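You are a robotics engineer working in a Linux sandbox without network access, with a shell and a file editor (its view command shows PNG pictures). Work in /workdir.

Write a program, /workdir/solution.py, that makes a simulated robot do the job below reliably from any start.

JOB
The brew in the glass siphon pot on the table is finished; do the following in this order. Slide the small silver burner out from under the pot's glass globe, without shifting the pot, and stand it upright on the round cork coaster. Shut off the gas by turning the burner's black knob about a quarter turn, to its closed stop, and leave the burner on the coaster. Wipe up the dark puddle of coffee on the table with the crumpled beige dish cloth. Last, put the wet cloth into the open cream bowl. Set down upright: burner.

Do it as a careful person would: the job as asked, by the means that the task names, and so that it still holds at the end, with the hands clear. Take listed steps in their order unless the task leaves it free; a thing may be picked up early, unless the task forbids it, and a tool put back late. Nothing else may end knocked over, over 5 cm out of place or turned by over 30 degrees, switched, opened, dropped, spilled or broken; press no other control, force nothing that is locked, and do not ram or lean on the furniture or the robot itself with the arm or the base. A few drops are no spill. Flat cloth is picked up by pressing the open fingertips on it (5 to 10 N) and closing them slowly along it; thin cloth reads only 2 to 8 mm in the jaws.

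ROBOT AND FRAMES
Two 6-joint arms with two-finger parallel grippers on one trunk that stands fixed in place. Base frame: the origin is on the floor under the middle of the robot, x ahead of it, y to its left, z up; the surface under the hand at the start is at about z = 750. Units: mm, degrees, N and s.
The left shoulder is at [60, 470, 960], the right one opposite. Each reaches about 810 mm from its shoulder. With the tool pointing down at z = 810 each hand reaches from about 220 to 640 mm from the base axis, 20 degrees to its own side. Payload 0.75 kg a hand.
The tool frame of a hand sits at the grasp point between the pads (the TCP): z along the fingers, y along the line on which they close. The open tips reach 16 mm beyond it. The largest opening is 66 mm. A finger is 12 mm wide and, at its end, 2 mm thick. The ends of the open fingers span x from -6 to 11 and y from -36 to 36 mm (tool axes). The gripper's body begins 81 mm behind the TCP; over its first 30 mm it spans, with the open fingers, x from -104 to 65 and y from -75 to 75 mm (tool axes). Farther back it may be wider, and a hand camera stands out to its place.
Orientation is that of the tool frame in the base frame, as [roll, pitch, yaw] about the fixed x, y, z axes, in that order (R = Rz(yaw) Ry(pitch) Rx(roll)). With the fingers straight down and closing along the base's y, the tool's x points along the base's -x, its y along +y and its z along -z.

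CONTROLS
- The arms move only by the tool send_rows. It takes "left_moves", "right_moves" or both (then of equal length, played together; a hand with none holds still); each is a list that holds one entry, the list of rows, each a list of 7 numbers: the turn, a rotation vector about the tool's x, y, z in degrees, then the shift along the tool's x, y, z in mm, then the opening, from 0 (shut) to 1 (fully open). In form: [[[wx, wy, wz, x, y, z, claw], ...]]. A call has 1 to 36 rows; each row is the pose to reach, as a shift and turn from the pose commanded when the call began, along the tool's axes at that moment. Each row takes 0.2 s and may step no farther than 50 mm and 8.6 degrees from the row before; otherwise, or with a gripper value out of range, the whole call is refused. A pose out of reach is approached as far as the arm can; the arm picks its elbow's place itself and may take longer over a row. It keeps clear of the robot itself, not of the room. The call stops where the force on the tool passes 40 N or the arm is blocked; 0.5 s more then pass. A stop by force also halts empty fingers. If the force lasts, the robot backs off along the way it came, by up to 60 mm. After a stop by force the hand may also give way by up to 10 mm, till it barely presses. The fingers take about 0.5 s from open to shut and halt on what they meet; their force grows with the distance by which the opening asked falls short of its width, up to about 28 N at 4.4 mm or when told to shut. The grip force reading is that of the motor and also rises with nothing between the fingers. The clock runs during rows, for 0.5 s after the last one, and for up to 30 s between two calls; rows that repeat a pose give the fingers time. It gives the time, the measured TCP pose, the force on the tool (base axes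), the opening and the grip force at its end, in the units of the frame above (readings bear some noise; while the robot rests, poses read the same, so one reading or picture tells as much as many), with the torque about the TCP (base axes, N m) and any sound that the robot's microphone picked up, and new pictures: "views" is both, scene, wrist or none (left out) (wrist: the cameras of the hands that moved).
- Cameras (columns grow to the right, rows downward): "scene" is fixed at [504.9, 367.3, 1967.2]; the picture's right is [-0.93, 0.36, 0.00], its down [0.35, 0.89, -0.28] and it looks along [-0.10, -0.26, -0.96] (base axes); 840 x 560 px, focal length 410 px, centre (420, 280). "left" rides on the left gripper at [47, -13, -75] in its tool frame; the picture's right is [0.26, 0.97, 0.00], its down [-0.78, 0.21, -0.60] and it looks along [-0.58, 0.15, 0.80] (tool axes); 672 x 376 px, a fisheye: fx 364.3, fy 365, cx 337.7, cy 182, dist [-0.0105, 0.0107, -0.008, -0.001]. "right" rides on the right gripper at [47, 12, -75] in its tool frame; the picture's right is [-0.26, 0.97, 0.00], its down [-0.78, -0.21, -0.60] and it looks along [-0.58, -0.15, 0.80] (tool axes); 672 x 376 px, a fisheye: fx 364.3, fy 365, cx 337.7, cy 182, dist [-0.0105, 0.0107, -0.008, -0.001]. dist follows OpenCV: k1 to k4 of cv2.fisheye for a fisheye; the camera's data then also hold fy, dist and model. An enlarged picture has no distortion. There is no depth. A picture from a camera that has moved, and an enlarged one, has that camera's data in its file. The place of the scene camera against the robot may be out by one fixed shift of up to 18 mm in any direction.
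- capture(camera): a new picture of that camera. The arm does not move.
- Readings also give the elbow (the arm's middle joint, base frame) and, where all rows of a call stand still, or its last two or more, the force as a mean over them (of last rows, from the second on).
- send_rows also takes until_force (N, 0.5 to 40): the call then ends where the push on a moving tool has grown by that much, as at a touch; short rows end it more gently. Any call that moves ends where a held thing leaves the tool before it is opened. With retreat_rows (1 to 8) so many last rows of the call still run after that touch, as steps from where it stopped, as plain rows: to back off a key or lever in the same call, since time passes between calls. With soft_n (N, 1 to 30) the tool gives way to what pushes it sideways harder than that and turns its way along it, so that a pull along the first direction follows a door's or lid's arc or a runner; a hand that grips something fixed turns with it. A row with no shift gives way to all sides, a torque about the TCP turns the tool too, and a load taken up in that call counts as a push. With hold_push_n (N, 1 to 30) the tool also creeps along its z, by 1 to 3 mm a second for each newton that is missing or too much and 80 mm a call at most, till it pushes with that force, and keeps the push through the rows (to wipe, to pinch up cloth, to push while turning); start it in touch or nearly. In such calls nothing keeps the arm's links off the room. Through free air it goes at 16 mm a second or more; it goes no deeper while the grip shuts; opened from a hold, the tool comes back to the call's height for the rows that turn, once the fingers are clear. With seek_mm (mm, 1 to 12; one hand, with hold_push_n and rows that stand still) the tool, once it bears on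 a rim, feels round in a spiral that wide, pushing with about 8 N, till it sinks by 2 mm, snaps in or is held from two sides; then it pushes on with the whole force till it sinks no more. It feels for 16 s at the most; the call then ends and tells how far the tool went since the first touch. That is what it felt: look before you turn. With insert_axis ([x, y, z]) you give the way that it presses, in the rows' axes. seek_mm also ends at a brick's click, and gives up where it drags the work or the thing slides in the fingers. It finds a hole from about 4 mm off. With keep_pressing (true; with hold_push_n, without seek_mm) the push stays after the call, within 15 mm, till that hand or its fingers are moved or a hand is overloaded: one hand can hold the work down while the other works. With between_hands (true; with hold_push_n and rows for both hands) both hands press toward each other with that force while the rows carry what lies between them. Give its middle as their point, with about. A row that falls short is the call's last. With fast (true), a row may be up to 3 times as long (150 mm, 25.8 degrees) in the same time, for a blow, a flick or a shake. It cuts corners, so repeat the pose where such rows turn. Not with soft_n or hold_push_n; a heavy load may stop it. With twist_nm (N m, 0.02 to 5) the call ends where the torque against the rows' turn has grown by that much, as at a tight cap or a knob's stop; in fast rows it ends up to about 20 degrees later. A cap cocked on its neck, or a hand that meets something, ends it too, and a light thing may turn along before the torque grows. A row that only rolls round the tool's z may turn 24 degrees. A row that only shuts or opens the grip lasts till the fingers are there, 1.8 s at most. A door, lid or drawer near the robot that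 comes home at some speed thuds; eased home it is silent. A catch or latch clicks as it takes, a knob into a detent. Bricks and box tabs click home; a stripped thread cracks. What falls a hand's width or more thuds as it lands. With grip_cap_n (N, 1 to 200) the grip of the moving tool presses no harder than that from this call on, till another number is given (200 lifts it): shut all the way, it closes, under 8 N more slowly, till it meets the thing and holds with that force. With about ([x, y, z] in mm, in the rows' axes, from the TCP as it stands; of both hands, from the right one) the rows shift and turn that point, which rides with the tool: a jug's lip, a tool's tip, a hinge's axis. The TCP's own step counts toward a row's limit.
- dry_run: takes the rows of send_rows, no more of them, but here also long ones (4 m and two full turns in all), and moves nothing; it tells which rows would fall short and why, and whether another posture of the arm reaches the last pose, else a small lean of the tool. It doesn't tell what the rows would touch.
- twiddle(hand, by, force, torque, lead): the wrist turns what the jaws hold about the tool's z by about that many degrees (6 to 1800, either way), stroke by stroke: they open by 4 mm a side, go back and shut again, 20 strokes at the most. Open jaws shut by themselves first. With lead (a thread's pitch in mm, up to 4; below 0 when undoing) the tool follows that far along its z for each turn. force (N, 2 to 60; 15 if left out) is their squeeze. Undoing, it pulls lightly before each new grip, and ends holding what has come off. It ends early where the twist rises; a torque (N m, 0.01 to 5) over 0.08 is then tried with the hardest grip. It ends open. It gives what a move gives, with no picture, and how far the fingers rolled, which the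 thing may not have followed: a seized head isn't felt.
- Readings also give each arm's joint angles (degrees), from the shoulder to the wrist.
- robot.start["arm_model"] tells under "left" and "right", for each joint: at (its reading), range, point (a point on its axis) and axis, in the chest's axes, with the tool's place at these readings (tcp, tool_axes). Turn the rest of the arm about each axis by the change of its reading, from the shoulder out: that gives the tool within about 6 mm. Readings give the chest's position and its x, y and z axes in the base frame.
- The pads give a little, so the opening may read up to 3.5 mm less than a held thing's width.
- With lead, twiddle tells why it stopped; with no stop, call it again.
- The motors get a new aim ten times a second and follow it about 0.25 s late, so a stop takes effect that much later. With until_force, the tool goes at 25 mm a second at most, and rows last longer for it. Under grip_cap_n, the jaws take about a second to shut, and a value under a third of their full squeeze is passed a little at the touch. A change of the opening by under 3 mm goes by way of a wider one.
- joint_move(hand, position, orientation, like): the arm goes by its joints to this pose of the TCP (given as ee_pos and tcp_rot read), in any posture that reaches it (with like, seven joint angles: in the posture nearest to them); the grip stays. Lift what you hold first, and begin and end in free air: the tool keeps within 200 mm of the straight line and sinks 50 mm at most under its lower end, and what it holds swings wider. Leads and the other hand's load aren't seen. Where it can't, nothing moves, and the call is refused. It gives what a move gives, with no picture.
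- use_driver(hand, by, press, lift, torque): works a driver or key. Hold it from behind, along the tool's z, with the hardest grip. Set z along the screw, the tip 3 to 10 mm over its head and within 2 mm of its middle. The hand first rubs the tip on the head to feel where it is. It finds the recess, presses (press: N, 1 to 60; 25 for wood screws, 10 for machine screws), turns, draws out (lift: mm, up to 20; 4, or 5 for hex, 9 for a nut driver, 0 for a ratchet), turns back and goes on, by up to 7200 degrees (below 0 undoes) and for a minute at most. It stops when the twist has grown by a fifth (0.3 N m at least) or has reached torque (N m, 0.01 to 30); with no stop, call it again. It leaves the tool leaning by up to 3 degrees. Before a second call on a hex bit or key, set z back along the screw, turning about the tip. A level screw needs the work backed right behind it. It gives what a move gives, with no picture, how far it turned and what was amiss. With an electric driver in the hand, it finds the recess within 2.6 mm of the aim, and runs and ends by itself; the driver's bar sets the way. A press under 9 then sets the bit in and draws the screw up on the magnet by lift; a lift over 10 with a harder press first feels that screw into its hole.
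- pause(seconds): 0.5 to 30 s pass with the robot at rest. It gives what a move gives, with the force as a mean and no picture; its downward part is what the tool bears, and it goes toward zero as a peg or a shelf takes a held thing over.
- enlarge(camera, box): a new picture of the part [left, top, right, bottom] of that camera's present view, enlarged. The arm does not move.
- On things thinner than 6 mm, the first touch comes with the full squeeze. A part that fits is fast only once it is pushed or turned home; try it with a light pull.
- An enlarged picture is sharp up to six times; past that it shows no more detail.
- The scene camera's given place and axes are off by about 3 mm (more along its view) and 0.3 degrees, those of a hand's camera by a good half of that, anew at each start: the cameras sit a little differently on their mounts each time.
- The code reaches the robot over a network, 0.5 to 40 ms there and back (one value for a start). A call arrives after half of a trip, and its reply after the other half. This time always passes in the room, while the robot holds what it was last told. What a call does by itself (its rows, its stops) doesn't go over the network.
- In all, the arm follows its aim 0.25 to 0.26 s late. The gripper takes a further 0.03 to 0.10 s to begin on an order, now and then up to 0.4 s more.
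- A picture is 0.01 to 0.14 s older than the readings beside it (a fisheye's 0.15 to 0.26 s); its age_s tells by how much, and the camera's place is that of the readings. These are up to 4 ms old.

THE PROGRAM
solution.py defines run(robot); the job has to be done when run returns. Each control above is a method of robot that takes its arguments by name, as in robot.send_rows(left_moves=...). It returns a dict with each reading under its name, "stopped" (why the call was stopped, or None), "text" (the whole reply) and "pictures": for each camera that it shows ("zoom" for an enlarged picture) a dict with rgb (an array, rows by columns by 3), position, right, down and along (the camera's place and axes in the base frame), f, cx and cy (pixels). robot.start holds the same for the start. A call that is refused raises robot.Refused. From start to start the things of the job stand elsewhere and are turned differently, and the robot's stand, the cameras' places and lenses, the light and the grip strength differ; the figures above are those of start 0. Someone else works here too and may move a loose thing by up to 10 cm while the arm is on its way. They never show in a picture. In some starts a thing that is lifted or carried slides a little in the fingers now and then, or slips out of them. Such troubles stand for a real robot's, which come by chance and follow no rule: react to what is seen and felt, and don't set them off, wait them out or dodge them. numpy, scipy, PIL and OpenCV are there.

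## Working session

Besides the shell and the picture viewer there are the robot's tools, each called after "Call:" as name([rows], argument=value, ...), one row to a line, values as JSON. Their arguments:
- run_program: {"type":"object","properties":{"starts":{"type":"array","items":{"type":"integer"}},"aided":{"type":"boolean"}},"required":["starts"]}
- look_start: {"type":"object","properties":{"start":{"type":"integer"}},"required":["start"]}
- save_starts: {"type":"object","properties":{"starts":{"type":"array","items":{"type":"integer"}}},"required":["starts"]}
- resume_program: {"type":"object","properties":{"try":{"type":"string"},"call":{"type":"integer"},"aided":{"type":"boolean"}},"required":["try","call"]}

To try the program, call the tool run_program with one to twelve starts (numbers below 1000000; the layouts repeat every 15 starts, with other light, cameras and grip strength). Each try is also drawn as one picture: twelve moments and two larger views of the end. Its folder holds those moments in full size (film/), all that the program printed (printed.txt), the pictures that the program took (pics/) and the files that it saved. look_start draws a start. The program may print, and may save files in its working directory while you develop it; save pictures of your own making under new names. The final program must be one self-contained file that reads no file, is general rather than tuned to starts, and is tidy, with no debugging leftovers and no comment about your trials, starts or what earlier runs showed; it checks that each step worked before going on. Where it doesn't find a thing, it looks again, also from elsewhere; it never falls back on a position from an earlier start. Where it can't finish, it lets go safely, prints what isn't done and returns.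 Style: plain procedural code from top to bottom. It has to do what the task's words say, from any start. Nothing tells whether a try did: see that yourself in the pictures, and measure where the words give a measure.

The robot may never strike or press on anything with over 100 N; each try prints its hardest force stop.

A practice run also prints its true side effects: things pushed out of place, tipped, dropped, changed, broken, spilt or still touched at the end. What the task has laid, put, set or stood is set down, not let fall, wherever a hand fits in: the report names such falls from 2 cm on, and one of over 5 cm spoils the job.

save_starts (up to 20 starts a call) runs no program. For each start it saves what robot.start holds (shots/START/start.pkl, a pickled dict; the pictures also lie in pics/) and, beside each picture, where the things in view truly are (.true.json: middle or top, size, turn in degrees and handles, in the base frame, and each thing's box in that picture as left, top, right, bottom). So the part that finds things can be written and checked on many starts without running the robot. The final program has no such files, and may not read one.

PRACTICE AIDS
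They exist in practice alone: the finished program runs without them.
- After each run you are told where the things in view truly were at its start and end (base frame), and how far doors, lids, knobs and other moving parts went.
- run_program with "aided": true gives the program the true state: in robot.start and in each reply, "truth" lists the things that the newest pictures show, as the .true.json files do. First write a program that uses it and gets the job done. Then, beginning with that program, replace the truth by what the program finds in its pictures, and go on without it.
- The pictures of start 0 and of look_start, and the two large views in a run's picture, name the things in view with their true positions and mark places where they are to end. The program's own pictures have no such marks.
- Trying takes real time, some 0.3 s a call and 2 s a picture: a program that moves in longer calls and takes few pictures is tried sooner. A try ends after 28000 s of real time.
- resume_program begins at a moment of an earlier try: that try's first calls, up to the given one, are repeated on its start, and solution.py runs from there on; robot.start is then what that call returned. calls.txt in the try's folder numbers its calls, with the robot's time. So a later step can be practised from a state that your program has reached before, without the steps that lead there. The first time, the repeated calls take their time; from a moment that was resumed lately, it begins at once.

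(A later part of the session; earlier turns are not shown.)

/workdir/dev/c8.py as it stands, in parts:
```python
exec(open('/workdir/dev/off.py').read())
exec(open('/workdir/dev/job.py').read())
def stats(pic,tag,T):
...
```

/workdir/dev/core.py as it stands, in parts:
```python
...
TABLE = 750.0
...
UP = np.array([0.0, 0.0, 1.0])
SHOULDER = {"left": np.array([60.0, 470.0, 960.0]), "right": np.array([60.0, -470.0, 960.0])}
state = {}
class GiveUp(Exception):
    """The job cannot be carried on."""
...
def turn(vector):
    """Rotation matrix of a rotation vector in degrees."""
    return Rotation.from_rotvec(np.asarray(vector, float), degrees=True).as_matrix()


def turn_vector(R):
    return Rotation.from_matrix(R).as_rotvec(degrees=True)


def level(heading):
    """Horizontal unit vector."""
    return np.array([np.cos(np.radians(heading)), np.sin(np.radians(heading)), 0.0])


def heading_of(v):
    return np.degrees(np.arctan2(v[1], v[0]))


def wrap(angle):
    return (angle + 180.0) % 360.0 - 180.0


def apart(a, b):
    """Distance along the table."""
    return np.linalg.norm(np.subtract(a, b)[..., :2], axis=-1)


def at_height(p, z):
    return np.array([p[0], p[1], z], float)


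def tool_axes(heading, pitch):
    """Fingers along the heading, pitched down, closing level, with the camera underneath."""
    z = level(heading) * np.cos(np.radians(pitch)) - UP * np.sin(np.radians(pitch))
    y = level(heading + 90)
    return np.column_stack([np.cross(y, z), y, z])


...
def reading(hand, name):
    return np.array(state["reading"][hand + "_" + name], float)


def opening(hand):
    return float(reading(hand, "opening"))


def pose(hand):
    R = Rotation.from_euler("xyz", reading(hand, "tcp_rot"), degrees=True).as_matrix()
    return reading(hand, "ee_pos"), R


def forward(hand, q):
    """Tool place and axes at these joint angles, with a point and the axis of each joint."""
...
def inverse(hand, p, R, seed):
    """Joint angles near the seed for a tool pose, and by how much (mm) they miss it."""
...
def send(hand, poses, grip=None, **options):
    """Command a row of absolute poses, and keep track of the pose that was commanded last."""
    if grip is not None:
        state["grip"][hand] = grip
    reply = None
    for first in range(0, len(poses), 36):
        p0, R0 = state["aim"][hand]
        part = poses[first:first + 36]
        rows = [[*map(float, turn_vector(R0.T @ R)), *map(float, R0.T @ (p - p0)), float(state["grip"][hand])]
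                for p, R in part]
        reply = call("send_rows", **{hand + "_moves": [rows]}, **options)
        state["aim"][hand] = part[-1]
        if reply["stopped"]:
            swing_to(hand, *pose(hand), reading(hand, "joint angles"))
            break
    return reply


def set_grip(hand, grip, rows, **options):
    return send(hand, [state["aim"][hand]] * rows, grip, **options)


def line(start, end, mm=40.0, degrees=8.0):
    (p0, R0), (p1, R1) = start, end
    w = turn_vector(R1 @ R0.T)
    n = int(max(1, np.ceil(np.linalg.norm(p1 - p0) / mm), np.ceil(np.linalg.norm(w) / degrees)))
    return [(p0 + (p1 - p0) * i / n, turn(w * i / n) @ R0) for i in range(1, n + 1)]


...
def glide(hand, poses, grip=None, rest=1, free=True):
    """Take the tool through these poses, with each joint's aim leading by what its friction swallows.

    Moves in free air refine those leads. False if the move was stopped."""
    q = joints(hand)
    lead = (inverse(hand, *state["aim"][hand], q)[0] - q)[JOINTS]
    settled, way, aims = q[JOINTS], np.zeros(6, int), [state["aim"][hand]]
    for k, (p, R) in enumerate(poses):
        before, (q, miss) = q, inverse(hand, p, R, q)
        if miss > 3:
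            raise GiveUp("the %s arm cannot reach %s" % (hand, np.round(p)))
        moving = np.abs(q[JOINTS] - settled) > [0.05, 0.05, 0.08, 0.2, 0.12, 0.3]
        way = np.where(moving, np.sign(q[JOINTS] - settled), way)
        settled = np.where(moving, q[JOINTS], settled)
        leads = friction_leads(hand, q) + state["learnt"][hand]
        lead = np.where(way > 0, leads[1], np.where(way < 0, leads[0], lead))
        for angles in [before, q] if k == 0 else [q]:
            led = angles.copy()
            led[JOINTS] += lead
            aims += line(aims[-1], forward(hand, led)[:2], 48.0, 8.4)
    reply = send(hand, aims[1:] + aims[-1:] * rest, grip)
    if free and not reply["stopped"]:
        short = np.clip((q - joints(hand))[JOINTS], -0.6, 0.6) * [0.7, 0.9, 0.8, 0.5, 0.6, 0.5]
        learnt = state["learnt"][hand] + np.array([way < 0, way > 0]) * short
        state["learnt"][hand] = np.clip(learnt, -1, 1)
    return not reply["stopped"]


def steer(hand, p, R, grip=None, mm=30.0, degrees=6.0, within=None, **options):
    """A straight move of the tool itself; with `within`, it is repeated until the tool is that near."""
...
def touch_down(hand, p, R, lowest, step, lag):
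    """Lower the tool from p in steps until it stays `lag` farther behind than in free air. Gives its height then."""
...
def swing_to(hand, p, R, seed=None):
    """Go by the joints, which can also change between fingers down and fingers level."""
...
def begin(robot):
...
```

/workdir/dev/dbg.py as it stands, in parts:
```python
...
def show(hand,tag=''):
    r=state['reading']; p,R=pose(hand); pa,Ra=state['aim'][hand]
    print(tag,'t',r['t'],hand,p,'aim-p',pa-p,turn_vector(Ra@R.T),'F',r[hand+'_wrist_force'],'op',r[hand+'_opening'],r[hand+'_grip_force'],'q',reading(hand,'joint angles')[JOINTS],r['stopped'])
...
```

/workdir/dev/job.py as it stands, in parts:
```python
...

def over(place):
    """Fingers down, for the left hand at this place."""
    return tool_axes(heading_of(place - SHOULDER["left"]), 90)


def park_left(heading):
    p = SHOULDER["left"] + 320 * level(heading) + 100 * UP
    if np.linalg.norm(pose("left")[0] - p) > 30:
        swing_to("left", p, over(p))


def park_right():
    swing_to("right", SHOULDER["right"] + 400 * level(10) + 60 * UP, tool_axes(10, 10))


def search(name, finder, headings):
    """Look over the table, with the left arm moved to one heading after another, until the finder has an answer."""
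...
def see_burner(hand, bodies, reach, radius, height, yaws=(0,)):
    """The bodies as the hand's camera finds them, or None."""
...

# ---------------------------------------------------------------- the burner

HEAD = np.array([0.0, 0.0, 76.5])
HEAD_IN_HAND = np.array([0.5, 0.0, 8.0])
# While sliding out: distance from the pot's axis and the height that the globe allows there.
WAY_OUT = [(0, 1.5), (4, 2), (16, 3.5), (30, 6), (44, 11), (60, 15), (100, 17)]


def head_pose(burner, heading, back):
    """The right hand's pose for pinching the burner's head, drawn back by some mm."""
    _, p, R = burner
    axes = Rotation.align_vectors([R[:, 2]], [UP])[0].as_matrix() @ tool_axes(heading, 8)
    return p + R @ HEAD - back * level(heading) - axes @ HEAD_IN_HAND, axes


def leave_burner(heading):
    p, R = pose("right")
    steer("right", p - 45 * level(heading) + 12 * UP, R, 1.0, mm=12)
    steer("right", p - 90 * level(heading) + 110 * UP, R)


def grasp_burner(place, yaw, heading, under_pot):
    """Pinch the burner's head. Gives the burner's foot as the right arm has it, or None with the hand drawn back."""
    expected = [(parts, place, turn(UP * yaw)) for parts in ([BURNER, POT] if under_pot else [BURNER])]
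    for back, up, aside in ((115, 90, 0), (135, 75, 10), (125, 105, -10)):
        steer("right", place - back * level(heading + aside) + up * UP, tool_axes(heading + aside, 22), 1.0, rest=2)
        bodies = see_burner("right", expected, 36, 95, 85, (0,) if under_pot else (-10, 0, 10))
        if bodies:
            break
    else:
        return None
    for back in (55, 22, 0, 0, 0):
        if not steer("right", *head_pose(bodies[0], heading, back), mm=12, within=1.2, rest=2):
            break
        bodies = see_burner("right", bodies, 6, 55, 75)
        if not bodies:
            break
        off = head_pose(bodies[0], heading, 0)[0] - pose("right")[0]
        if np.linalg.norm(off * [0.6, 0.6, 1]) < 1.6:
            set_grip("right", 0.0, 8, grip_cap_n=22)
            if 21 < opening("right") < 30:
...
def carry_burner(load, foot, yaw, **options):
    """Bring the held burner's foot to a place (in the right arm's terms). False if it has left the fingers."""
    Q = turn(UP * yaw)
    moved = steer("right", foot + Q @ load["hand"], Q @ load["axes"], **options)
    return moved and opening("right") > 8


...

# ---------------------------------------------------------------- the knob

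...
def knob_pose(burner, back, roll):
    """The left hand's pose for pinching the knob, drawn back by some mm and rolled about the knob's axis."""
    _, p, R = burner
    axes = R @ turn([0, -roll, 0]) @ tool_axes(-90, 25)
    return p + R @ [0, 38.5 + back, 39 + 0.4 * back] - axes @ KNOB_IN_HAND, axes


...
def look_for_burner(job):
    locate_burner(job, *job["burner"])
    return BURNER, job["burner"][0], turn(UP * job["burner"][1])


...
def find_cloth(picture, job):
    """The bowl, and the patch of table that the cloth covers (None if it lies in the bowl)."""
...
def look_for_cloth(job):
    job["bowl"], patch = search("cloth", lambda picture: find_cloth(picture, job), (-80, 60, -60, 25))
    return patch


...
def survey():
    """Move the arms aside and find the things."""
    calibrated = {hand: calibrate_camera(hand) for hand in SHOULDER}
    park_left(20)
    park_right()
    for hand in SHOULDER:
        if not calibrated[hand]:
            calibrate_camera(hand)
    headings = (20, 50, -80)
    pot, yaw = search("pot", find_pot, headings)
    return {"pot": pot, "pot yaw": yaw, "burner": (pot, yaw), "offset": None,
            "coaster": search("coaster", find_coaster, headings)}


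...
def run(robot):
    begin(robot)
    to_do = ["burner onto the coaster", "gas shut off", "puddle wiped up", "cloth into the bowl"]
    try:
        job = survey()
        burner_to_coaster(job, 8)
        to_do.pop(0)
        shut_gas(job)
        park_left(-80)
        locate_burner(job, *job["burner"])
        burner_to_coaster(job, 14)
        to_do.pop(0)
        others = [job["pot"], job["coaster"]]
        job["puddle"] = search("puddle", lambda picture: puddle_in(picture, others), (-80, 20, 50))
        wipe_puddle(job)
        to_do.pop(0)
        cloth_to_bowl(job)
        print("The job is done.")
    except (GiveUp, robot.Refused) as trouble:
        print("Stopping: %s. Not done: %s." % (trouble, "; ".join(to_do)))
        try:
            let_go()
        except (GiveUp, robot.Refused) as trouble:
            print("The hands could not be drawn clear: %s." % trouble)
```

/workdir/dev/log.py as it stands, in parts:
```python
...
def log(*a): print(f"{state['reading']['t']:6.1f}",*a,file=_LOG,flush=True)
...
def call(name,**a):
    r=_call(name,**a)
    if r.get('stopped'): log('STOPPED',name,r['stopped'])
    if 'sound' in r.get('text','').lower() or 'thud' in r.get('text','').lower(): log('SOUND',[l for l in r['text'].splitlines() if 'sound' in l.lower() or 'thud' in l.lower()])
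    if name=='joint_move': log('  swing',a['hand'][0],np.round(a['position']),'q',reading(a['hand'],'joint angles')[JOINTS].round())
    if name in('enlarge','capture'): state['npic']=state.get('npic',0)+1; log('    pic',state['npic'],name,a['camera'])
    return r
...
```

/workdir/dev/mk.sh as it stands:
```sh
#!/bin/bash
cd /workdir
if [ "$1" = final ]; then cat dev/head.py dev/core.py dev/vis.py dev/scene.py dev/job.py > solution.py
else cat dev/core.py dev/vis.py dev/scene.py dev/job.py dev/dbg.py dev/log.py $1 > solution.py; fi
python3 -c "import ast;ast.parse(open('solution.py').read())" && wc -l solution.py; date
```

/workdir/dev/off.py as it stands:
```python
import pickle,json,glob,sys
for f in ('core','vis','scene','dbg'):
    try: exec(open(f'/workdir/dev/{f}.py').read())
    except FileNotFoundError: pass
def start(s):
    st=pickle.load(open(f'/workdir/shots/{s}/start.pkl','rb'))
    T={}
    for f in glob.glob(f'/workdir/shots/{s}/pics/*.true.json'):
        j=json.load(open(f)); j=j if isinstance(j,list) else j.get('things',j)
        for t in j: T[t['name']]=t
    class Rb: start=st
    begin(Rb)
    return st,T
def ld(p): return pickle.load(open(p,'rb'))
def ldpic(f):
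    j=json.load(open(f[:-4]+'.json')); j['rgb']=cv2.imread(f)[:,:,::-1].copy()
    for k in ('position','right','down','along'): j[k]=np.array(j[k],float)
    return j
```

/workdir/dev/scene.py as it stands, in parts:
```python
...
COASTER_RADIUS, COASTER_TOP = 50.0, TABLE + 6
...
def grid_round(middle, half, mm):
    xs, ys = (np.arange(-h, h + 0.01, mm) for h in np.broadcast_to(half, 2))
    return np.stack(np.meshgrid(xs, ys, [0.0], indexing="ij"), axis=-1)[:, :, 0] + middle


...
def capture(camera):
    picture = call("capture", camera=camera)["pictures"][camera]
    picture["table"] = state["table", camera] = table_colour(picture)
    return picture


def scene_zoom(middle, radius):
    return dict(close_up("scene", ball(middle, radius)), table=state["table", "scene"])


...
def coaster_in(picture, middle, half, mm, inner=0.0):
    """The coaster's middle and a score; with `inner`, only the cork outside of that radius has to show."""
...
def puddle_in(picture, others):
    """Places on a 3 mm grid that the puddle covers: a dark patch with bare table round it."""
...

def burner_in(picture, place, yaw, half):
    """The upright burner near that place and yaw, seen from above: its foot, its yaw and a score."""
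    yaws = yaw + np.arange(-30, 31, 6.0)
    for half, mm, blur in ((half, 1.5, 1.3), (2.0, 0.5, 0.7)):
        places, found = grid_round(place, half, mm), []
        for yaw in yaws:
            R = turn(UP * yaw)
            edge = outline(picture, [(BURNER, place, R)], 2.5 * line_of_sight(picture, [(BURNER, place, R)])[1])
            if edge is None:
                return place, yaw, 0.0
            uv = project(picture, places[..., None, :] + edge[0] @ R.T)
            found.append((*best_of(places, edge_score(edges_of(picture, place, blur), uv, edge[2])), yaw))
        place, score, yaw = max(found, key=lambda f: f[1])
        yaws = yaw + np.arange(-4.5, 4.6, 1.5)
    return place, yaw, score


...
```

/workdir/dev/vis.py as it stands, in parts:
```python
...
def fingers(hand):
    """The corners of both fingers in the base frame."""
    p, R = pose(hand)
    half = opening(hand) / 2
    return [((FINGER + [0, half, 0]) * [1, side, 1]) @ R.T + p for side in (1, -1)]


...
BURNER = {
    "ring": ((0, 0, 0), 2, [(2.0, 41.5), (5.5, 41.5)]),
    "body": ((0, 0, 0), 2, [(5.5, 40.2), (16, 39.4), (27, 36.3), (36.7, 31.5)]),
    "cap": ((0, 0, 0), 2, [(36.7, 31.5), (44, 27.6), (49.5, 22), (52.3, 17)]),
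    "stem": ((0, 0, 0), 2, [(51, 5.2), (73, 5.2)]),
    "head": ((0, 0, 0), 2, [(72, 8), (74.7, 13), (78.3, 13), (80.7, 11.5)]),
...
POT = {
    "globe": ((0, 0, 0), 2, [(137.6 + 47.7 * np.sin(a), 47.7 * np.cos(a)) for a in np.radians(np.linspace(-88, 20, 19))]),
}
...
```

```bash
cd /workdir; cat runs/016_start3/map.txt
```

```text
left -70 25 (160, 190, 210, 230, 250, 270, 290, 310, 330)
 -170 850b 850b 850b 850b 830b 960?  --  960? 960?
 -120 850b 850b 850b 850b 830b 810b  --   --   -- 
  -70 850b 850b 850b 850b 830b 810b  --   --   -- 
  -20 850b 850b 850b 850b 830b 810b  --   --   -- 
   30 850b 850b 850b 850b 830b 810b  --   --   -- 
   80 850b 850b 850b 850b 830b 810b  --   --   -- 
  130 850b 850b 850b 850b 830b 810b  --   --   -- 
left -90 25 (160, 190, 210, 230, 250, 270, 290, 310, 330)
 -170 850b 850b 840b 830b 810b  --   --   --   -- 
 -120 850b 850b 840b 830b 810b  --   --   --   -- 
  -70 850b 850b 840b 830b 810b  --   --   --   -- 
  -20 850b 850b 840b 830b 810b  --   --   --   -- 
   30 850b 850b 840b 830b 810b  --   --   --   -- 
   80 850b 850b 840b 830b 810b  --   --   --   -- 
  130 850b 850b 840b 830b 810b  --   --   --   -- 
left -110 25 (160, 190, 210, 230, 250, 270, 290, 310, 330)
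 -170 850b 840b 840b 780b  --   --   --  760? 790?
 -120 850b 840b 840b 780b  --   --   --   --   -- 
  -70 850b 840b 840b 780b  --   --   --   --   -- 
  -20 850b 840b 840b  --   --   --   --   --   -- 
   30 850b 840b 840b  --   --   --   --   --   -- 
   80 850b 840b 840b  --   --   --   --   --   -- 
  130 850b 840b 840b  --   --   --   --   --   -- 
left -70 45 (160, 190, 210, 230, 250, 270, 290, 310, 330)
 -170 850b 840b 960? 960? 960? 960?  --  960? 960?
 -120 850b 960? 960? 960? 960? 790b 960? 960? 960?
  -70 850b 960? 960? 960? 820? 960? 960? 960? 960?
  -20 960? 960? 960? 850? 960? 960? 960? 960?  -- 
   30 960? 960? 960? 960? 960? 960? 960? 960?  -- 
   80 960? 960? 960? 960? 960? 960?  --   --   -- 
  130 960? 960? 960? 960? 960? 780b  --   --   -- 
left -70 65 (160, 190, 210, 230, 250, 270, 290, 310, 330)
 -170 960? 960? 960? 960? 960? 960? 960? 960? 960?
 -120 960? 960? 960? 960? 960?  --   --  960? 960?
  -70 960? 960? 960? 960? 800b 960? 960? 960? 960?
  -20 960? 960? 960? 820b 790b 960? 960? 960? 960?
   30 960? 960? 850b 820b 960? 960? 960? 960?  -- 
   80 960? 960? 850b 960? 960? 960? 960?  --   -- 
  130 960? 850b 960? 960? 960?  --   --   --   -- 
left -70 90 (160, 190, 210, 230, 250, 270, 290, 310, 330)
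 -170 960? 960? 960? 960? 960? 960? 960? 960? 960?
 -120 960? 960? 960? 960? 960? 960? 960? 960? 960?
  -70 960? 960? 960? 960? 960?  --  960? 960? 960?
  -20 960? 960? 960? 810b  --  960? 960? 960? 960?
   30 960? 960? 840b 810b 960? 960? 960? 960? 960?
   80 960? 840b 840b 960? 960? 960? 960? 960? 960?
  130 960? 840b 960? 960? 960? 960? 960? 960? 960?
right 55 8 (160, 190, 210, 230, 250, 270, 290, 310, 330)
 -220 900b 890b 890b 880b 870b 840b 810b 800b  -- 
 -170 880b 880b 880b 880b 840b 830b 810b 810b  -- 
 -120 880b 880b 880b 880b 840b 830b 810b 810b  -- 
  -70 880b 880b 880b 880b 840b 830b 810b 790b  -- 
  -20 880b 880b 880b 870b 840b 830b 810b 790b  -- 
   30 880b 880b 880b 870b 840b 830b 810b 790b  -- 
right 75 8 (160, 190, 210, 230, 250, 270, 290, 310, 330)
 -220 960b 890b 880b 850b 830b  --   --   --   -- 
 -170 880b 880b 870b 850b 830b  --   --   --   -- 
 -120 880b 880b 870b 840b 830b  --   --   --   -- 
  -70 880b 880b 870b 840b 830b  --   --   --   -- 
  -20 880b 880b 870b 840b 830b  --   --   --   -- 
   30 880b 880b 870b 840b 830b  --   --   --   -- 
```

```bash
cd /workdir; cat > dev/x1.py <<'E'
import re
def dry(hand,poses,grip):
    p0,R0=state['aim'][hand]
    r=state['robot'].dry_run(**{hand+'_moves':[[[*map(float,turn_vector(R0.T@R)),*map(float,R0.T@(p-p0)),grip] for p,R in poses]]})
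    return r['text']
def least_x(hand,f,grip):
    xs=[380,350]+list(range(330,175,-5))
    t=dry(hand,[f(x) for x in xs],grip)
    m=re.search(r'rows? (\d+)',t)
    if 'short' not in t or not m: return ' -- '
    return '%3d%s'%(xs[int(m.group(1))-1],'b' if 'body' in t else '?')
def hp(x,y,h,pitch):
    R=tool_axes(h,pitch); return np.array([x,y,756+76.5])-R@HEAD_IN_HAND,R
def run(robot):
    begin(robot)
    f=open('map.txt','w')
    park_left(20)
    swing_to('right',np.array([330,-130,960.]),tool_axes(70,20))
    hs=(0,20,35,50,65,80,95,110,125)
    for grip in (0.38,0.6):
        set_grip('right',grip,3)
        print('right grip',grip,hs,file=f)
        for pitch in (8,25,35,45,55):
            print('%5d'%pitch,*[least_x('right',lambda x:hp(x,-110,h,pitch),grip) for h in hs],file=f,flush=True)
    park_right()
    swing_to('left',np.array([300,0,960.]),tool_axes(-90,20))
    ds=(120,110,100,90,80,70,60,50,40)
    for grip,back,roll in ((0.55,0,-28),(0.55,0,28),(0.55,0,0),(0.8,35,0),(1.0,110,0),(0.55,15,28)):
        set_grip('left',grip,3)
        print('left',grip,back,roll,*[least_x('left',lambda x:knob_pose((0,np.array([x,-110,756.]),turn(UP*(d-90))),back,roll),grip) for d in ds],file=f,flush=True)
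    print(ds,file=f)
E
dev/mk.sh dev/x1.py
```

```text
1408 solution.py
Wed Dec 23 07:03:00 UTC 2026
```

Call:
run_program(starts=[11])

```text
start 11: the program ran to its end; ended at 25 s after 156 calls; force stops 0; side effects: none; picture: runs/017_start11/film.png
truly, at the start (base frame, mm): butane burner middle [530.0, 30.0, 792.0], turned -180.0 degrees; coaster middle [221.0, -117.0, 753.0], turned -28.0 degrees; gas knob middle [530.0, 67.0, 789.0], turned to 90.0 degrees (shut 0.0, open 120.0); beige dish cloth middle [496.0, 389.0, 761.0], its own corners [[521.0, 366.0, 753.0], [459.0, 255.0, 754.0], [369.0, 473.0, 754.0], [605.0, 488.0, 755.0]], 68% lying open; cream waste bowl middle [272.0, 542.0, 784.0], turned 65.0 degrees; glass brewing chamber middle [530.0, 30.0, 979.0], turned 180.0 degrees; paper towel middle [421.0, -233.0, 753.0], its own corners [[538.0, -204.0, 752.0], [342.0, -155.0, 760.0], [311.0, -265.0, 751.0], [514.0, -315.0, 751.0]], 93% lying open; bamboo stirring paddle middle [477.0, -246.0, 772.0], turned 142.0 degrees; black chamber stand middle [438.0, -264.0, 786.0], turned -180.0 degrees; igniter button middle [530.0, -3.0, 795.0], slid to -0.0 (shut 0.0, open 4.0); glass siphon pot middle [554.0, 30.0, 850.0], turned 180.0 degrees; black coffee scoop middle [370.0, -330.0, 756.0], turned 142.0 degrees; smoked plastic grounds cup middle [259.0, -321.0, 778.0], turned 172.0 degrees
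truly, at the end (base frame, mm): butane burner middle [530.0, 30.0, 792.0], turned -180.0 degrees; coaster middle [221.0, -117.0, 753.0], turned -28.0 degrees; gas knob middle [530.0, 67.0, 789.0], turned to 90.0 degrees (shut 0.0, open 120.0); beige dish cloth middle [496.0, 389.0, 761.0], its own corners [[521.0, 366.0, 753.0], [459.0, 255.0, 754.0], [369.0, 473.0, 754.0], [605.0, 488.0, 755.0]], 68% lying open; cream waste bowl middle [272.0, 542.0, 784.0], turned 65.0 degrees; glass brewing chamber middle [530.0, 30.0, 979.0], turned 180.0 degrees; black chamber stand middle [438.0, -264.0, 786.0], turned -180.0 degrees; black coffee scoop middle [370.0, -330.0, 756.0], turned 142.0 degrees; bamboo stirring paddle middle [477.0, -246.0, 772.0], turned 142.0 degrees; glass siphon pot middle [554.0, 30.0, 850.0], turned 180.0 degrees; paper towel middle [421.0, -233.0, 753.0], its own corners [[538.0, -204.0, 752.0], [342.0, -155.0, 760.0], [311.0, -265.0, 751.0], [514.0, -315.0, 751.0]], 93% lying open; smoked plastic grounds cup middle [259.0, -321.0, 778.0], turned 172.0 degrees
truly, parts that move: gas knob turns from 0 (shut) to 120 (open) degrees: 90 at the start, 90 to 90 on the way, 90 at the end; igniter button slides from 0 (shut) to 4 (open) mm: -0 at the start, -0 to -0 on the way, -0 at the end
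```

```bash
cd /workdir; cat runs/017_start11/map.txt
```

```text
right grip 0.38 (0, 20, 35, 50, 65, 80, 95, 110, 125)
    8 350b 315b 300b 300b 285b 265b 240b 215b 190b
   25 285b 285b 275b 260b 240b 220b 205b 190b 190b
   35 285b 280b 270b 255b 235b 210b 200b 190b 190b
   45 195b 200b 205b 205b 205b 200b 195b 190b 190b
   55 190b 195b 380? 350? 200b 195b 195b 190b 190b
right grip 0.6 (0, 20, 35, 50, 65, 80, 95, 110, 125)
    8 350b 315b 300b 300b 285b 265b 240b 215b 195b
   25 285b 285b 275b 260b 240b 230b 215b 200b 195b
   35 285b 280b 270b 255b 235b 215b 205b 195b 195b
   45 195b 205b 210b 210b 210b 205b 200b 195b 195b
   55 190b 195b 380? 350? 205b 205b 200b 195b 195b
left 0.55 0 -28 270b 250b 225b 210b 190b 380? 380? 380? 380?
left 0.55 0 28 320b 310b 290b 270b 245b 220b 200b 380? 380?
left 0.55 0 0 310b 290b 270b 250b 225b 200b  --  380? 380?
left 0.8 35 0 315b 295b 275b 245b 220b 185b  --  380? 380?
left 1.0 110 0 325b 285b 240b 210b 185b  --   --  380? 380?
left 0.55 15 28 330b 315b 295b 270b 245b 215b 190b  --  380?
(120, 110, 100, 90, 80, 70, 60, 50, 40)
```

```bash
cd /workdir; cat > dev/x1.py <<'E'
def run(robot):
    st=robot.start
    old=pickle.load(open('/workdir/shots/3/start.pkl','rb'))
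    class Rb: start=old
    begin(Rb); state.update(robot=robot,reading=st); state['aim']={h:pose(h) for h in SHOULDER}
    swing_to('left',*pose('left'),reading('left','joint angles'))
    p,R=pose('left')
    r=send('left',line((p,R),(p-[0,0,60],R)))
    print(r['text'][:300],list(r.keys()),r['stopped']); show('left')
    r=send('left',line(state['aim']['left'],(p-[0,0,100],R)))
    print(r['text'][:600],list(r.keys()),r['stopped']); show('left')
    r=send('left',line(state['aim']['left'],(p,R)))
    print(r['text'][:300]); show('left')
    swing_to('left',*pose('left'),reading('left','joint angles')); show('left')
    steer('left',p,R); show('left')
E
dev/mk.sh dev/x1.py
```

```text
1392 solution.py
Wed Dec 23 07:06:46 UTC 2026
```

Call:
resume_program(try="014_start3", call=49)

```text
start 3: the program ran to its end; ended at 81 s after 6 calls; force stops 0; side effects: none; picture: runs/018_start3/film.png
truly, at the start (base frame, mm): butane burner middle [530.0, 30.0, 792.0], turned 180.0 degrees; coaster middle [262.0, -79.0, 753.0], turned 7.0 degrees; beige dish cloth middle [496.0, 388.0, 761.0], its own corners [[522.0, 366.0, 753.0], [460.0, 255.0, 754.0], [369.0, 473.0, 754.0], [605.0, 487.0, 755.0]], 68% lying open; cream waste bowl middle [330.0, 669.0, 784.0], turned 87.0 degrees; glass brewing chamber middle [530.0, 30.0, 979.0], turned 180.0 degrees; igniter button middle [530.0, -3.0, 795.0], slid to -0.0 (shut 0.0, open 4.0); paper towel middle [421.0, -234.0, 753.0], its own corners [[538.0, -204.0, 752.0], [342.0, -155.0, 760.0], [310.0, -265.0, 751.0], [514.0, -315.0, 751.0]], 93% lying open; bamboo stirring paddle middle [477.0, -246.0, 772.0], turned 142.0 degrees; glass siphon pot middle [554.0, 30.0, 850.0], turned 180.0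 degrees; black chamber stand middle [438.0, -264.0, 786.0], turned 180.0 degrees; black coffee scoop middle [370.0, -330.0, 756.0], turned 142.0 degrees; smoked plastic grounds cup middle [259.0, -321.0, 778.0], turned 172.0 degrees
truly, at the end (base frame, mm): butane burner middle [263.0, -76.0, 798.0], turned -158.0 degrees; coaster middle [263.0, -78.0, 753.0], turned 8.0 degrees; beige dish cloth middle [496.0, 388.0, 761.0], its own corners [[522.0, 366.0, 753.0], [460.0, 255.0, 754.0], [369.0, 473.0, 754.0], [605.0, 487.0, 755.0]], 68% lying open; cream waste bowl middle [330.0, 669.0, 784.0], turned 87.0 degrees; black chamber stand middle [438.0, -264.0, 786.0], turned 180.0 degrees; black coffee scoop middle [370.0, -330.0, 756.0], turned 142.0 degrees; bamboo stirring paddle middle [477.0, -246.0, 772.0], turned 142.0 degrees; paper towel middle [421.0, -234.0, 753.0], its own corners [[538.0, -204.0, 752.0], [342.0, -155.0, 760.0], [310.0, -265.0, 751.0], [514.0, -315.0, 751.0]], 93% lying open; smoked plastic grounds cup middle [259.0, -321.0, 778.0], turned 172.0 degrees; glass brewing chamber middle [530.0, 30.0, 979.0], turned 180.0 degrees; glass siphon pot middle [554.0, 30.0, 850.0], turned 180.0 degrees
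truly, parts that move: igniter button slides from 0 (shut) to 4 (open) mm: -0 at the start, -0 to -0 on the way, -0 at the end
t', 't', 'left_ee_pos', 'left_tcp_rot', 'left_wrist_force', 'left_moment', 'left_opening', 'left_grip_force', 'left_joint angles', 'left_elbow', 'right_ee_pos', 'right_tcp_rot', 'right_wrist_force', 'right_moment', 'right_opening', 'right_grip_force', 'right_joint angles', 'right_elbow', "left joints allow a turn about the tool's z of", 'chest position', 'chest axes', 'pictures'] None
 t 76.8 left [217.8  61.8 906.2] aim-p [0.5 0.1 1.9] [-0.4 -0.3  0.2] F [0.7, -1.2, 7.1] op 65.9 0.0 q [ 68.8  19.  144.3  -0.1 -64.3   0.1] None
t: 77.5
left_ee_pos: [216.8, 64.4, 885.2]
left_tcp_rot: [-179.4, 80.7, 111.6]
left_wrist_force: [-2.3, 5.8, 8.6]
left_moment: [0.4, 0.16, -0.11]
left_opening: 65.9
left_grip_force: 0.0
left_joint angles: [68.8, 23.6, 0.0, 144.2, -0.2, -68.5, 0.1]
left_elbow: [123.0, 307.0, 1211.2]
left hand out of reach, approached as far as the arm can: row 1 (row 1: the arm would meet the robot's body; short by 21.0 mm and 0.0 degrees)
right_ee_pos: [452.1, -400.1, 1006.7]
right_tcp_rot: [179.7, 78.0, -170.3]
right_wrist_force: [2.8, -0.9, -8.5]
right_moment: [-0.03, -0.12, 0.03]
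right_opening: 65.9
right_gr ['stopped', 'text', 't', 'left_ee_pos', 'left_tcp_rot', 'left_wrist_force', 'left_moment', 'left_opening', 'left_grip_force', 'left_joint angles', 'left_elbow', 'left hand out of reach, approached as far as the arm can', 'right_ee_pos', 'right_tcp_rot', 'right_wrist_force', 'right_moment', 'right_opening', 'right_grip_force', 'right_joint angles', 'right_elbow', "left joints allow a turn about the tool's z of", 'chest position', 'chest axes', 'pictures'] None
 t 77.5 left [216.8  64.4 885.2] aim-p [  1.5  -2.5 -17.1] [-0.8 -0.5  0.3] F [-2.3, 5.8, 8.6] op 65.9 0.0 q [ 68.8  23.6 144.2  -0.2 -68.5   0.1] None
t: 78.7
left_ee_pos: [217.5, 65.2, 971.3]
left_tcp_rot: [179.1, 79.4, 110.3]
left_wrist_force: [-2.7, 1.7, -11.1]
left_moment: [-0.27, -0.06, 0.04]
left_opening: 65.9
left_grip_force: 0.0
left_joint angles: [68.7, 2.3, 0.0, 144.0, -0.3, -45.7, -0.1]
left_elbow: [86.0, 403.0, 1256.9]
right_ee_pos: [4
 t 78.7 left [217.5  65.2 971.3] aim-p [ 0.8 -3.3 -3.2] [-2.1 -0.7  0.1] F [-2.7, 1.7, -11.1] op 65.9 0.0 q [ 68.7   2.3 144.   -0.3 -45.7  -0.1] None
 t 79.4 left [217.3  65.3 970.7] aim-p [ 0.2 -0.1  0.6] [-0.3 -0.1  0.1] F [0.9, 0.0, 3.0] op 65.9 0.1 q [ 68.7   2.2 144.   -0.3 -45.3   0. ] None
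 t 80.5 left [218.7  62.8 968. ] aim-p [-1.1 -1.2  2.1] [-0.7 -0.2  0.2] F [1.8, -0.1, 7.8] op 65.9 0.1 q [ 68.6   4.6 144.   -0.2 -49.9  -0.1] None
```

```bash
cd /workdir; python3 - <<'E'
def sub(f,a,b):
    s=open(f).read(); assert s.count(a)==1,(f,a,s.count(a)); open(f,'w').write(s.replace(a,b))
sub('dev/core.py','''    """Command a row of absolute poses, and keep track of the pose that was commanded last."""
    if grip is not None:
        state["grip"][hand] = grip
    reply = None
''','''    """Command a row of absolute poses, and keep track of the pose commanded last. False if stopped or short."""
    if grip is not None:
        state["grip"][hand] = grip
''')
sub('dev/core.py','''        if reply["stopped"]:
            swing_to(hand, *pose(hand), reading(hand, "joint angles"))
            break
    return reply
''','''        if reply["stopped"] or "out of reach" in reply["text"]:
            try:
                swing_to(hand, *pose(hand), reading(hand, "joint angles"))
            except state["robot"].Refused:
                state["aim"][hand] = pose(hand)
            return False
    return True
''')
sub('dev/core.py','''    reply = send(hand, aims[1:] + aims[-1:] * rest, grip)
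    if free and not reply["stopped"]:''','''    moved = send(hand, aims[1:] + aims[-1:] * rest, grip)
    if free and moved:''')
sub('dev/core.py','''    return not reply["stopped"]''','''    return moved''')
sub('dev/log.py','''    if r.get('stopped'): log''','''    if 'out of reach' in r.get('text',''): log('SHORT',[l for l in r['text'].splitlines() if 'out of reach' in l])
    if r.get('stopped'): log''')
sub('dev/scene.py','''def burner_in(picture, place, yaw, half):
    """The upright burner near that place and yaw, seen from above: its foot, its yaw and a score."""
    yaws = yaw + np.arange(-30, 31, 6.0)
    for half, mm, blur in ((half, 1.5, 1.3), (2.0, 0.5, 0.7)):
        places, found = grid_round(place, half, mm), []
        for yaw in yaws:
''','''def burner_in(picture, place, yaw, half, swing=30):
    """The upright burner within half mm of that place and swing degrees of that yaw: its foot, its yaw and a score."""
    for half, mm, blur, swing, step in ((half, 1.5, 1.3, swing, 6.0), (2.0, 0.5, 0.7, 4.5, 1.5)):
        places, found = grid_round(place, half, mm), []
        for yaw in yaw + np.arange(-swing, swing + 0.1, step):
''')
sub('dev/scene.py','''        yaws = yaw + np.arange(-4.5, 4.6, 1.5)
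    return place, yaw, score''','''    return place, wrap(yaw), score''')
s=open('dev/job.py').read()
a=s.index('# ---------------------------------------------------------------- the burner'); b=s.index('# ---------------------------------------------------------------- the knob')
s=s[:a]+'''# ---------------------------------------------------------------- the burner

HEAD = np.array([0.0, 0.0, 76.5])
HEAD_IN_HAND = np.array([0.5, 0.0, 8.0])
# While sliding out: distance from the pot's axis and the height that the globe allows there.
WAY_OUT = [(0, 1.5), (4, 2), (16, 3.5), (30, 6), (44, 11), (60, 15), (100, 17)]
CARRY_HEIGHT = TABLE + 17
# Only a level hand fits under the globe, and only a steep one clears the robot's base short of this x.
LEVEL, STEEP, BASE_CLEAR = 8, 45, 340


def wanted_yaw(coaster):
    """The knob is to point at the left arm, but farther outward where that hand would meet the robot's base."""
    return min(heading_of(SHOULDER["left"] - coaster), max(55, 60 + (coaster[0] - 245) / 2.35)) - 90


def head_pose(burner, heading, pitch, back):
    """The right hand's pose for pinching the burner's head, drawn back by some mm."""
    _, p, R = burner
    axes = Rotation.align_vectors([R[:, 2]], [UP])[0].as_matrix() @ tool_axes(heading, pitch)
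    return p + R @ HEAD - back * level(heading) - axes @ HEAD_IN_HAND, axes


def leave_burner():
    set_grip("right", max(state["grip"]["right"], 0.65), 5)
    state["loaded"]["right"] = False
    p, R = pose("right")
    steer("right", p - 45 * R[:, 2] + 6 * UP, R, mm=12)
    steer("right", p - 90 * at_height(R[:, 2], 0) + 110 * UP, R, 1.0)


def grasp_burner(place, yaw, heading, pitch, under_pot):
    """Pinch the burner's head. Gives the burner's foot as the right arm has it, or None with the hand drawn back."""
    expected = [(parts, place, turn(UP * yaw)) for parts in ([BURNER, POT] if under_pot else [BURNER])]
    height, look = (90, 22) if pitch == LEVEL else (120, 38)
    if np.linalg.norm(pose("right")[0] - place) > 260:
        swing_to("right", place - 200 * level(heading) + 200 * UP, tool_axes(heading, 15))
    for back, up, aside in ((115, 0, 0), (135, -8, 10), (125, 15, -10)):
        steer("right", place - back * level(heading + aside) + (height + up) * UP, tool_axes(heading + aside, look), 1.0, rest=2)
        bodies = see_burner("right", expected, 36, 95, 85 if under_pot else 50, (0,) if under_pot else (-10, 0, 10))
        if bodies:
            break
    else:
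        return None
    for back in (55, 22, 0, 0, 0):
        if not steer("right", *head_pose(bodies[0], heading, pitch, back), mm=12, within=1.2, rest=2):
            break
        bodies = see_burner("right", bodies, 6, 55, 75 if pitch == LEVEL else 60)
        if not bodies:
            break
        off = head_pose(bodies[0], heading, pitch, 0)[0] - pose("right")[0]
        if np.linalg.norm(off * [0.6, 0.6, 1]) < 1.6:
            set_grip("right", 0.0, 8, grip_cap_n=22)
            if 21 < opening("right") < 30:
                return bodies[0][1]
            break
    leave_burner()
    return None


def carry_burner(load, foot, yaw, **options):
    """Bring the held burner's foot to a place in the scene. False if stopped, or if it has left the fingers."""
    Q = turn(UP * yaw)
    moved = steer("right", foot + load["offset"] + Q @ load["hand"], Q @ load["axes"], **options)
    return moved and opening("right") > 8


def held_burner(load):
    """Foot and yaw of the burner in the scene, as long as it sits in the right hand."""
    p, R = pose("right")
    yaw = turn_vector(R @ load["axes"].T)[2]
    return p - turn(UP * yaw) @ load["hand"] - load["offset"], yaw


def slide_out(load, job):
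    """Draw the burner out through the open side of the pot's foot; elsewhere, just lift it a little."""
    foot, yaw = held_burner(load)
    if apart(foot, job["pot"]) > 90:
        return carry_burner(load, at_height(foot, CARRY_HEIGHT), yaw, mm=4)
    out = -level(job["pot yaw"])
    return all(carry_burner(load, job["pot"] + distance * out + height * UP, yaw, mm=4)
               for distance, height in WAY_OUT if distance > (foot - job["pot"]) @ out + 2)


def bring_aside(load, job):
    """Carry the burner to a free spot, where it can be taken anew from above."""
    spots = [job["pot"] - 150 * level(job["pot yaw"] + aside) for aside in (0, -15, 15, -30, 30, -45)]
    spot = max(spots, key=lambda spot: min(apart(spot, job["coaster"]), 110))
    return carry_burner(load, at_height(spot, CARRY_HEIGHT), held_burner(load)[1], mm=10, rest=2)


def bring_over_coaster(load, job):
    """Carry the burner low to the coaster and centre it there by the scene camera."""
    yaw = held_burner(load)[1]
    yaw += np.clip(wrap(wanted_yaw(job["coaster"]) - yaw), -45, 45)
    for attempt in range(6):
        if not carry_burner(load, at_height(job["coaster"], CARRY_HEIGHT), yaw, mm=15, degrees=3, within=2, rest=2):
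            return False
        foot = held_burner(load)[0]
        picture = scene_zoom(job["coaster"], 110)
        burner, _, score = burner_in(picture, foot, yaw, 21)
        if score > 0.36:
            load["offset"] = load["offset"] + at_height(foot - burner, 0)
        coaster, score = coaster_in(picture, job["coaster"], 30, 1.0, inner=42)
        if score > 0.12:
            job["coaster"] = coaster
        else:
            glance_at_coaster(job)
        if apart(held_burner(load)[0], job["coaster"]) < 3.5 + attempt:
            break
    return True


def glance_at_coaster(job):
    """Follow the coaster if it has been moved, as far as the arms let it show."""
    coaster, score = coaster_in(capture("scene"), job["coaster"], 120, 2.0)
    if score > 0.15:
        job["coaster"] = coaster


def move_burner(job):
    """Take the burner once, and stand it on the coaster or, where that needs a steep hand, on the way there."""
    place, yaw = job["burner"]
    radial = heading_of(place - SHOULDER["right"])
    if apart(place, job["pot"]) < 130:
        heading, pitch = job["pot yaw"] + np.clip(wrap(radial - 10 - job["pot yaw"]), -35, 35), LEVEL
    elif min(place[0], job["coaster"][0]) > BASE_CLEAR:
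        heading, pitch = radial - 10, LEVEL
    else:
        heading, pitch = radial + 35, STEEP
    foot = grasp_burner(place, yaw, heading, pitch, apart(place, job["pot"]) < 3)
    if foot is None:
        return False
    p, R = pose("right")
    load = {"hand": turn(UP * -yaw) @ (p - foot), "axes": turn(UP * -yaw) @ R, "offset": foot - place}
    state["loaded"]["right"] = True
    if slide_out(load, job):
        glance_at_coaster(job)
        if pitch == LEVEL and job["coaster"][0] < BASE_CLEAR:
            bring_aside(load, job)
        else:
            bring_over_coaster(load, job)
    job["burner"] = held_burner(load)
    if opening("right") > 8:
        p, R = pose("right")
        touch_down("right", p - 3 * UP, R, p[2] - 32, 2.5, 3.0)
    leave_burner()
    return True


def locate_burner(job):
    """Note where the burner now stands, and make sure of the coaster if the burner should be on it."""
    place, yaw = job["burner"]
    place = at_height(place, COASTER_TOP if apart(place, job["coaster"]) < 60 else TABLE)
    picture = scene_zoom(place, 110)
    found, found_yaw, score = burner_in(picture, place, yaw, 36)
    if score < 0.4:
        park_right()
        picture = scene_zoom(place, 190)
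        found, found_yaw, score = burner_in(picture, place, yaw, 110, 180)
    if score >= 0.4:
        job["burner"] = found, found_yaw
    elif apart(place, job["pot"]) < 130:
        job["pot"], job["pot yaw"] = search("pot", find_pot, POT_VIEWS)
        job["burner"] = (job["pot"], job["pot yaw"]) if apart(place, job["pot"]) < 12 else (place, yaw)
    else:
        raise GiveUp("the burner is not seen upright")
    coaster, score = coaster_in(picture, job["burner"][0], 30, 1.0, inner=42)
    if score > 0.12:
        job["coaster"] = coaster
    elif apart(job["burner"][0], job["coaster"]) < 60:
        park_right()
        job["coaster"] = search("coaster", find_coaster, POT_VIEWS)


def burner_to_coaster(job, within):
    """Move the burner until it is seen upright within some mm of the coaster's middle, with its knob in reach."""
    for attempt in range(8):
        place, yaw = job["burner"]
        if apart(place, job["coaster"]) < within + attempt and abs(wrap(yaw - wanted_yaw(job["coaster"]))) < 2 * within + attempt:
            park_right()
            return
        move_burner(job)
        locate_burner(job)
    raise GiveUp("the burner does not get onto the coaster")


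'''+s[b:]
s=s.replace('''def park_right():
    swing_to("right", SHOULDER["right"] + 400 * level(10) + 60 * UP, tool_axes(10, 10))
''','''def park_right():
    p = SHOULDER["right"] + 400 * level(10) + 60 * UP
    if np.linalg.norm(pose("right")[0] - p) > 30:
        swing_to("right", p, tool_axes(10, 10))
''')
s=s.replace('''def over(place):''','''POT_VIEWS, CLOTH_VIEWS = (20, 50, -80), (-80, 60, -60, 25)


def over(place):''')
s=s.replace("find_cloth(picture, job), (-80, 60, -60, 25))","find_cloth(picture, job), CLOTH_VIEWS)")
s=s.replace('''    headings = (20, 50, -80)
    pot, yaw = search("pot", find_pot, headings)''','''    pot, yaw = search("pot", find_pot, POT_VIEWS)''').replace("find_coaster, headings)","find_coaster, POT_VIEWS)")
s=s.replace('''locate_burner(job, *job["burner"])''','locate_burner(job)')
s=s.replace("puddle_in(picture, others), (-80, 20, 50))","puddle_in(picture, others), CLOTH_VIEWS)")
open('dev/job.py','w').write(s)
E
cat > dev/c9.py <<'E'
exec(open('/workdir/dev/off.py').read())
exec(open('/workdir/dev/job.py').read())
import time
# swing clearances
def capsules(hand,q):
    p,R,points,_=forward(hand,q); body=p-100*R[:,2]
    return [(points[2],points[4],42),(points[4],body,45),(body,p+16*R[:,2],30),(body-62*R[:,1],body+62*R[:,1],18),(body-85*R[:,0],body+45*R[:,0],25)]
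def clear(hand,q,pot):
    best=1e9; low=1e9
    for a,b,r in capsules(hand,q):
        P=np.linspace(a,b,15)
        d=np.hypot(np.maximum(apart(P,pot)-48,0),np.maximum(P[:,2]-1105,0))-r
        best=min(best,d.min()); low=min(low,P[:,2].min()-r)
    return best,low
def sw(hand,p,R):
    waist = heading_of(p - SHOULDER[hand]) * state["model"][hand]["axis"][0][2]
    seed = [waist, 10, 0, 110, 0, 80 if R[2, 2] < -0.8 else -40, 0]
    return inverse(hand,p,R,seed)
def path(hand,q0,q1,pot):
    c=np.array([clear(hand,q0+(q1-q0)*s,pot) for s in np.linspace(0,1,25)]); return '%3.0f/%3.0f'%tuple(c.min(0))
def pl(h): p=SHOULDER['left']+320*level(h)+100*UP; return sw('left',p,over(p))[0]
for s in range(35):
    st,T=start(s)
    pot=at_height(T['glass brewing chamber']['centre'],750); co=at_height(T['coaster']['centre'],756)
    qr=sw('right',SHOULDER["right"] + 400 * level(10) + 60 * UP, tool_axes(10, 10))[0]
    yaw=wanted_yaw(co); h=yaw-90
    qk,m=sw('left',at_height(co-150*level(h),970),tool_axes(h,8))
    b=(0,co,turn(UP*yaw)); out=''
    for back,roll in ((135,0),(110,0),(0,-28),(0,28)):
        q,m=inverse('left',*knob_pose(b,back,roll),qk); out+=' %3.0f(m%.0f j4 %4.0f j5 %3.0f)'%(clear('left',q,pot)[0],m,q[4],q[5])
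    print(s,'start',path('left',reading('left','joint angles'),pl(20),pot),path('right',reading('right','joint angles'),qr,pot),'yaw %3.0f'%yaw,'toknob',path('left',pl(20),qk,pot),'from',path('left',qk,pl(-80),pot),'-80>60',path('left',pl(60),pl(-80),pot),out if s<15 else '')
E
python3 dev/c9.py
```

```text
0 start 154/1014 107/934 yaw  13 toknob 104/914 from 102/914 -80>60 174/1014  176(m0 j4  -53 j5 -53) 160(m0 j4  -48 j5 -52)  93(m0 j4  -59 j5 -52) 114(m0 j4  -12 j5 -49)
1 start 173/980 121/958 yaw  32 toknob  99/914 from 158/914 -80>60 243/1014  182(m0 j4   -0 j5 -39) 164(m0 j4   -0 j5 -37)  98(m0 j4  -31 j5 -34) 108(m0 j4   31 j5 -34)
2 start 133/1014  86/966 yaw  31 toknob 112/913 from 145/913 -80>60 174/1014  181(m0 j4  -13 j5 -52) 159(m0 j4  -12 j5 -51)  80(m0 j4  -33 j5 -49)  81(m0 j4   16 j5 -48)
3 start 135/992  92/936 yaw -23 toknob   0/914 from  61/914 -80>60 174/1014   93(m0 j4 -100 j5 -65)  84(m0 j4  -97 j5 -63)  70(m0 j4  -98 j5 -66) 120(m0 j4  -64 j5 -50)
4 start 207/1014 114/966 yaw  -1 toknob  64/914 from  49/914 -80>60 142/1014  155(m0 j4  -82 j5 -59) 147(m0 j4  -77 j5 -58)  83(m0 j4  -79 j5 -59) 128(m0 j4  -37 j5 -54)
5 start 182/1014 129/959 yaw -11 toknob  95/914 from  75/914 -80>60 180/1014  205(m0 j4  -98 j5 -66) 192(m0 j4  -94 j5 -64) 134(m0 j4  -91 j5 -65) 181(m0 j4  -54 j5 -58)
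6 start 174/988 107/954 yaw -23 toknob  43/914 from 114/914 -80>60 243/1014  138(m0 j4  -98 j5 -63) 132(m0 j4  -96 j5 -61) 120(m0 j4  -98 j5 -65) 170(m0 j4  -65 j5 -47)
7 start 226/1014 157/962 yaw  38 toknob 108/914 from 153/914 -80>60 210/1014  181(m0 j4    0 j5 -45) 161(m0 j4    0 j5 -44)  86(m0 j4  -27 j5 -41)  87(m0 j4   27 j5 -41)
8 start 142/958  70/934 yaw -34 toknob -22/914 from  45/914 -80>60 208/1014   58(m0 j4 -108 j5 -72)  56(m0 j4 -106 j5 -69)  50(m0 j4 -106 j5 -74) 125(m0 j4  -80 j5 -52)
9 start 142/1014  54/961 yaw -17 toknob  21/914 from  58/914 -80>60 174/1014  120(m0 j4  -94 j5 -62) 107(m0 j4  -91 j5 -60)  73(m0 j4  -93 j5 -63) 120(m0 j4  -56 j5 -49)
10 start 211/1014 145/968 yaw  34 toknob  85/914 from 156/914 -80>60 210/1014  179(m0 j4   -0 j5 -42) 162(m0 j4   -0 j5 -40)  95(m0 j4  -29 j5 -37) 114(m0 j4   29 j5 -37)
11 start 148/1014 101/935 yaw -35 toknob -30/914 from  45/914 -80>60 174/1014   43(m0 j4 -107 j5 -72)  51(m0 j4 -105 j5 -69)  50(m0 j4 -106 j5 -74) 130(m0 j4  -78 j5 -53)
12 start 118/958 103/946 yaw -34 toknob -30/914 from  35/914 -80>60 174/1014   37(m0 j4 -108 j5 -72)  42(m0 j4 -106 j5 -69)  39(m0 j4 -106 j5 -74) 122(m0 j4  -79 j5 -53)
13 start 205/1014 104/938 yaw  21 toknob 141/914 from 172/914 -80>60 210/1014  223(m0 j4  -36 j5 -52) 206(m0 j4  -33 j5 -51) 139(m0 j4  -48 j5 -50) 150(m0 j4    0 j5 -48)
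14 start 194/1014 152/933 yaw -21 toknob  16/914 from 104/914 -80>60 210/1014  120(m0 j4  -96 j5 -62) 117(m0 j4  -93 j5 -60) 108(m0 j4  -96 j5 -64) 169(m0 j4  -62 j5 -47)
15 start 192/1011  60/940 yaw  13 toknob 104/914 from 103/914 -80>60 174/1014 
16 start 172/1009 153/968 yaw  32 toknob  99/914 from 158/914 -80>60 243/1014 
17 start 118/1014  98/966 yaw  31 toknob 112/913 from 145/913 -80>60 174/1014 
18 start 189/1014 130/959 yaw -23 toknob   0/914 from  61/914 -80>60 174/1014 
19 start 183/1014  81/943 yaw  -1 toknob  64/914 from  49/914 -80>60 142/1014 
20 start 186/1014 152/968 yaw -11 toknob  95/914 from  75/914 -80>60 180/1014 
21 start 186/958 104/934 yaw -23 toknob  43/914 from 114/914 -80>60 243/1014 
22 start 155/995 161/966 yaw  38 toknob 108/914 from 153/914 -80>60 210/1014 
23 start 191/1014 105/968 yaw -34 toknob -22/914 from  45/914 -80>60 208/1014 
24 start 150/978  93/967 yaw -17 toknob  22/914 from  58/914 -80>60 174/1014 
25 start 162/1014 126/936 yaw  34 toknob  85/914 from 156/914 -80>60 210/1014 
26 start 131/1014  72/939 yaw -35 toknob -30/914 from  45/914 -80>60 174/1014 
27 start 188/1014 119/945 yaw -34 toknob -30/914 from  35/914 -80>60 174/1014 
28 start 181/1014 127/950 yaw  21 toknob 141/914 from 172/914 -80>60 210/1014 
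29 start 172/1014 150/933 yaw -21 toknob  16/914 from 105/914 -80>60 210/1014 
30 start 162/1014  67/939 yaw  13 toknob 104/914 from 102/914 -80>60 174/1014 
31 start 185/1012 131/944 yaw  32 toknob  99/914 from 158/914 -80>60 243/1014 
32 start 134/1009  89/935 yaw  31 toknob 112/913 from 145/913 -80>60 174/1014 
33 start 204/1014 120/962 yaw -23 toknob   0/914 from  61/914 -80>60 174/1014 
34 start 214/987  93/968 yaw  -1 toknob  64/914 from  49/914 -80>60 142/1014 
```

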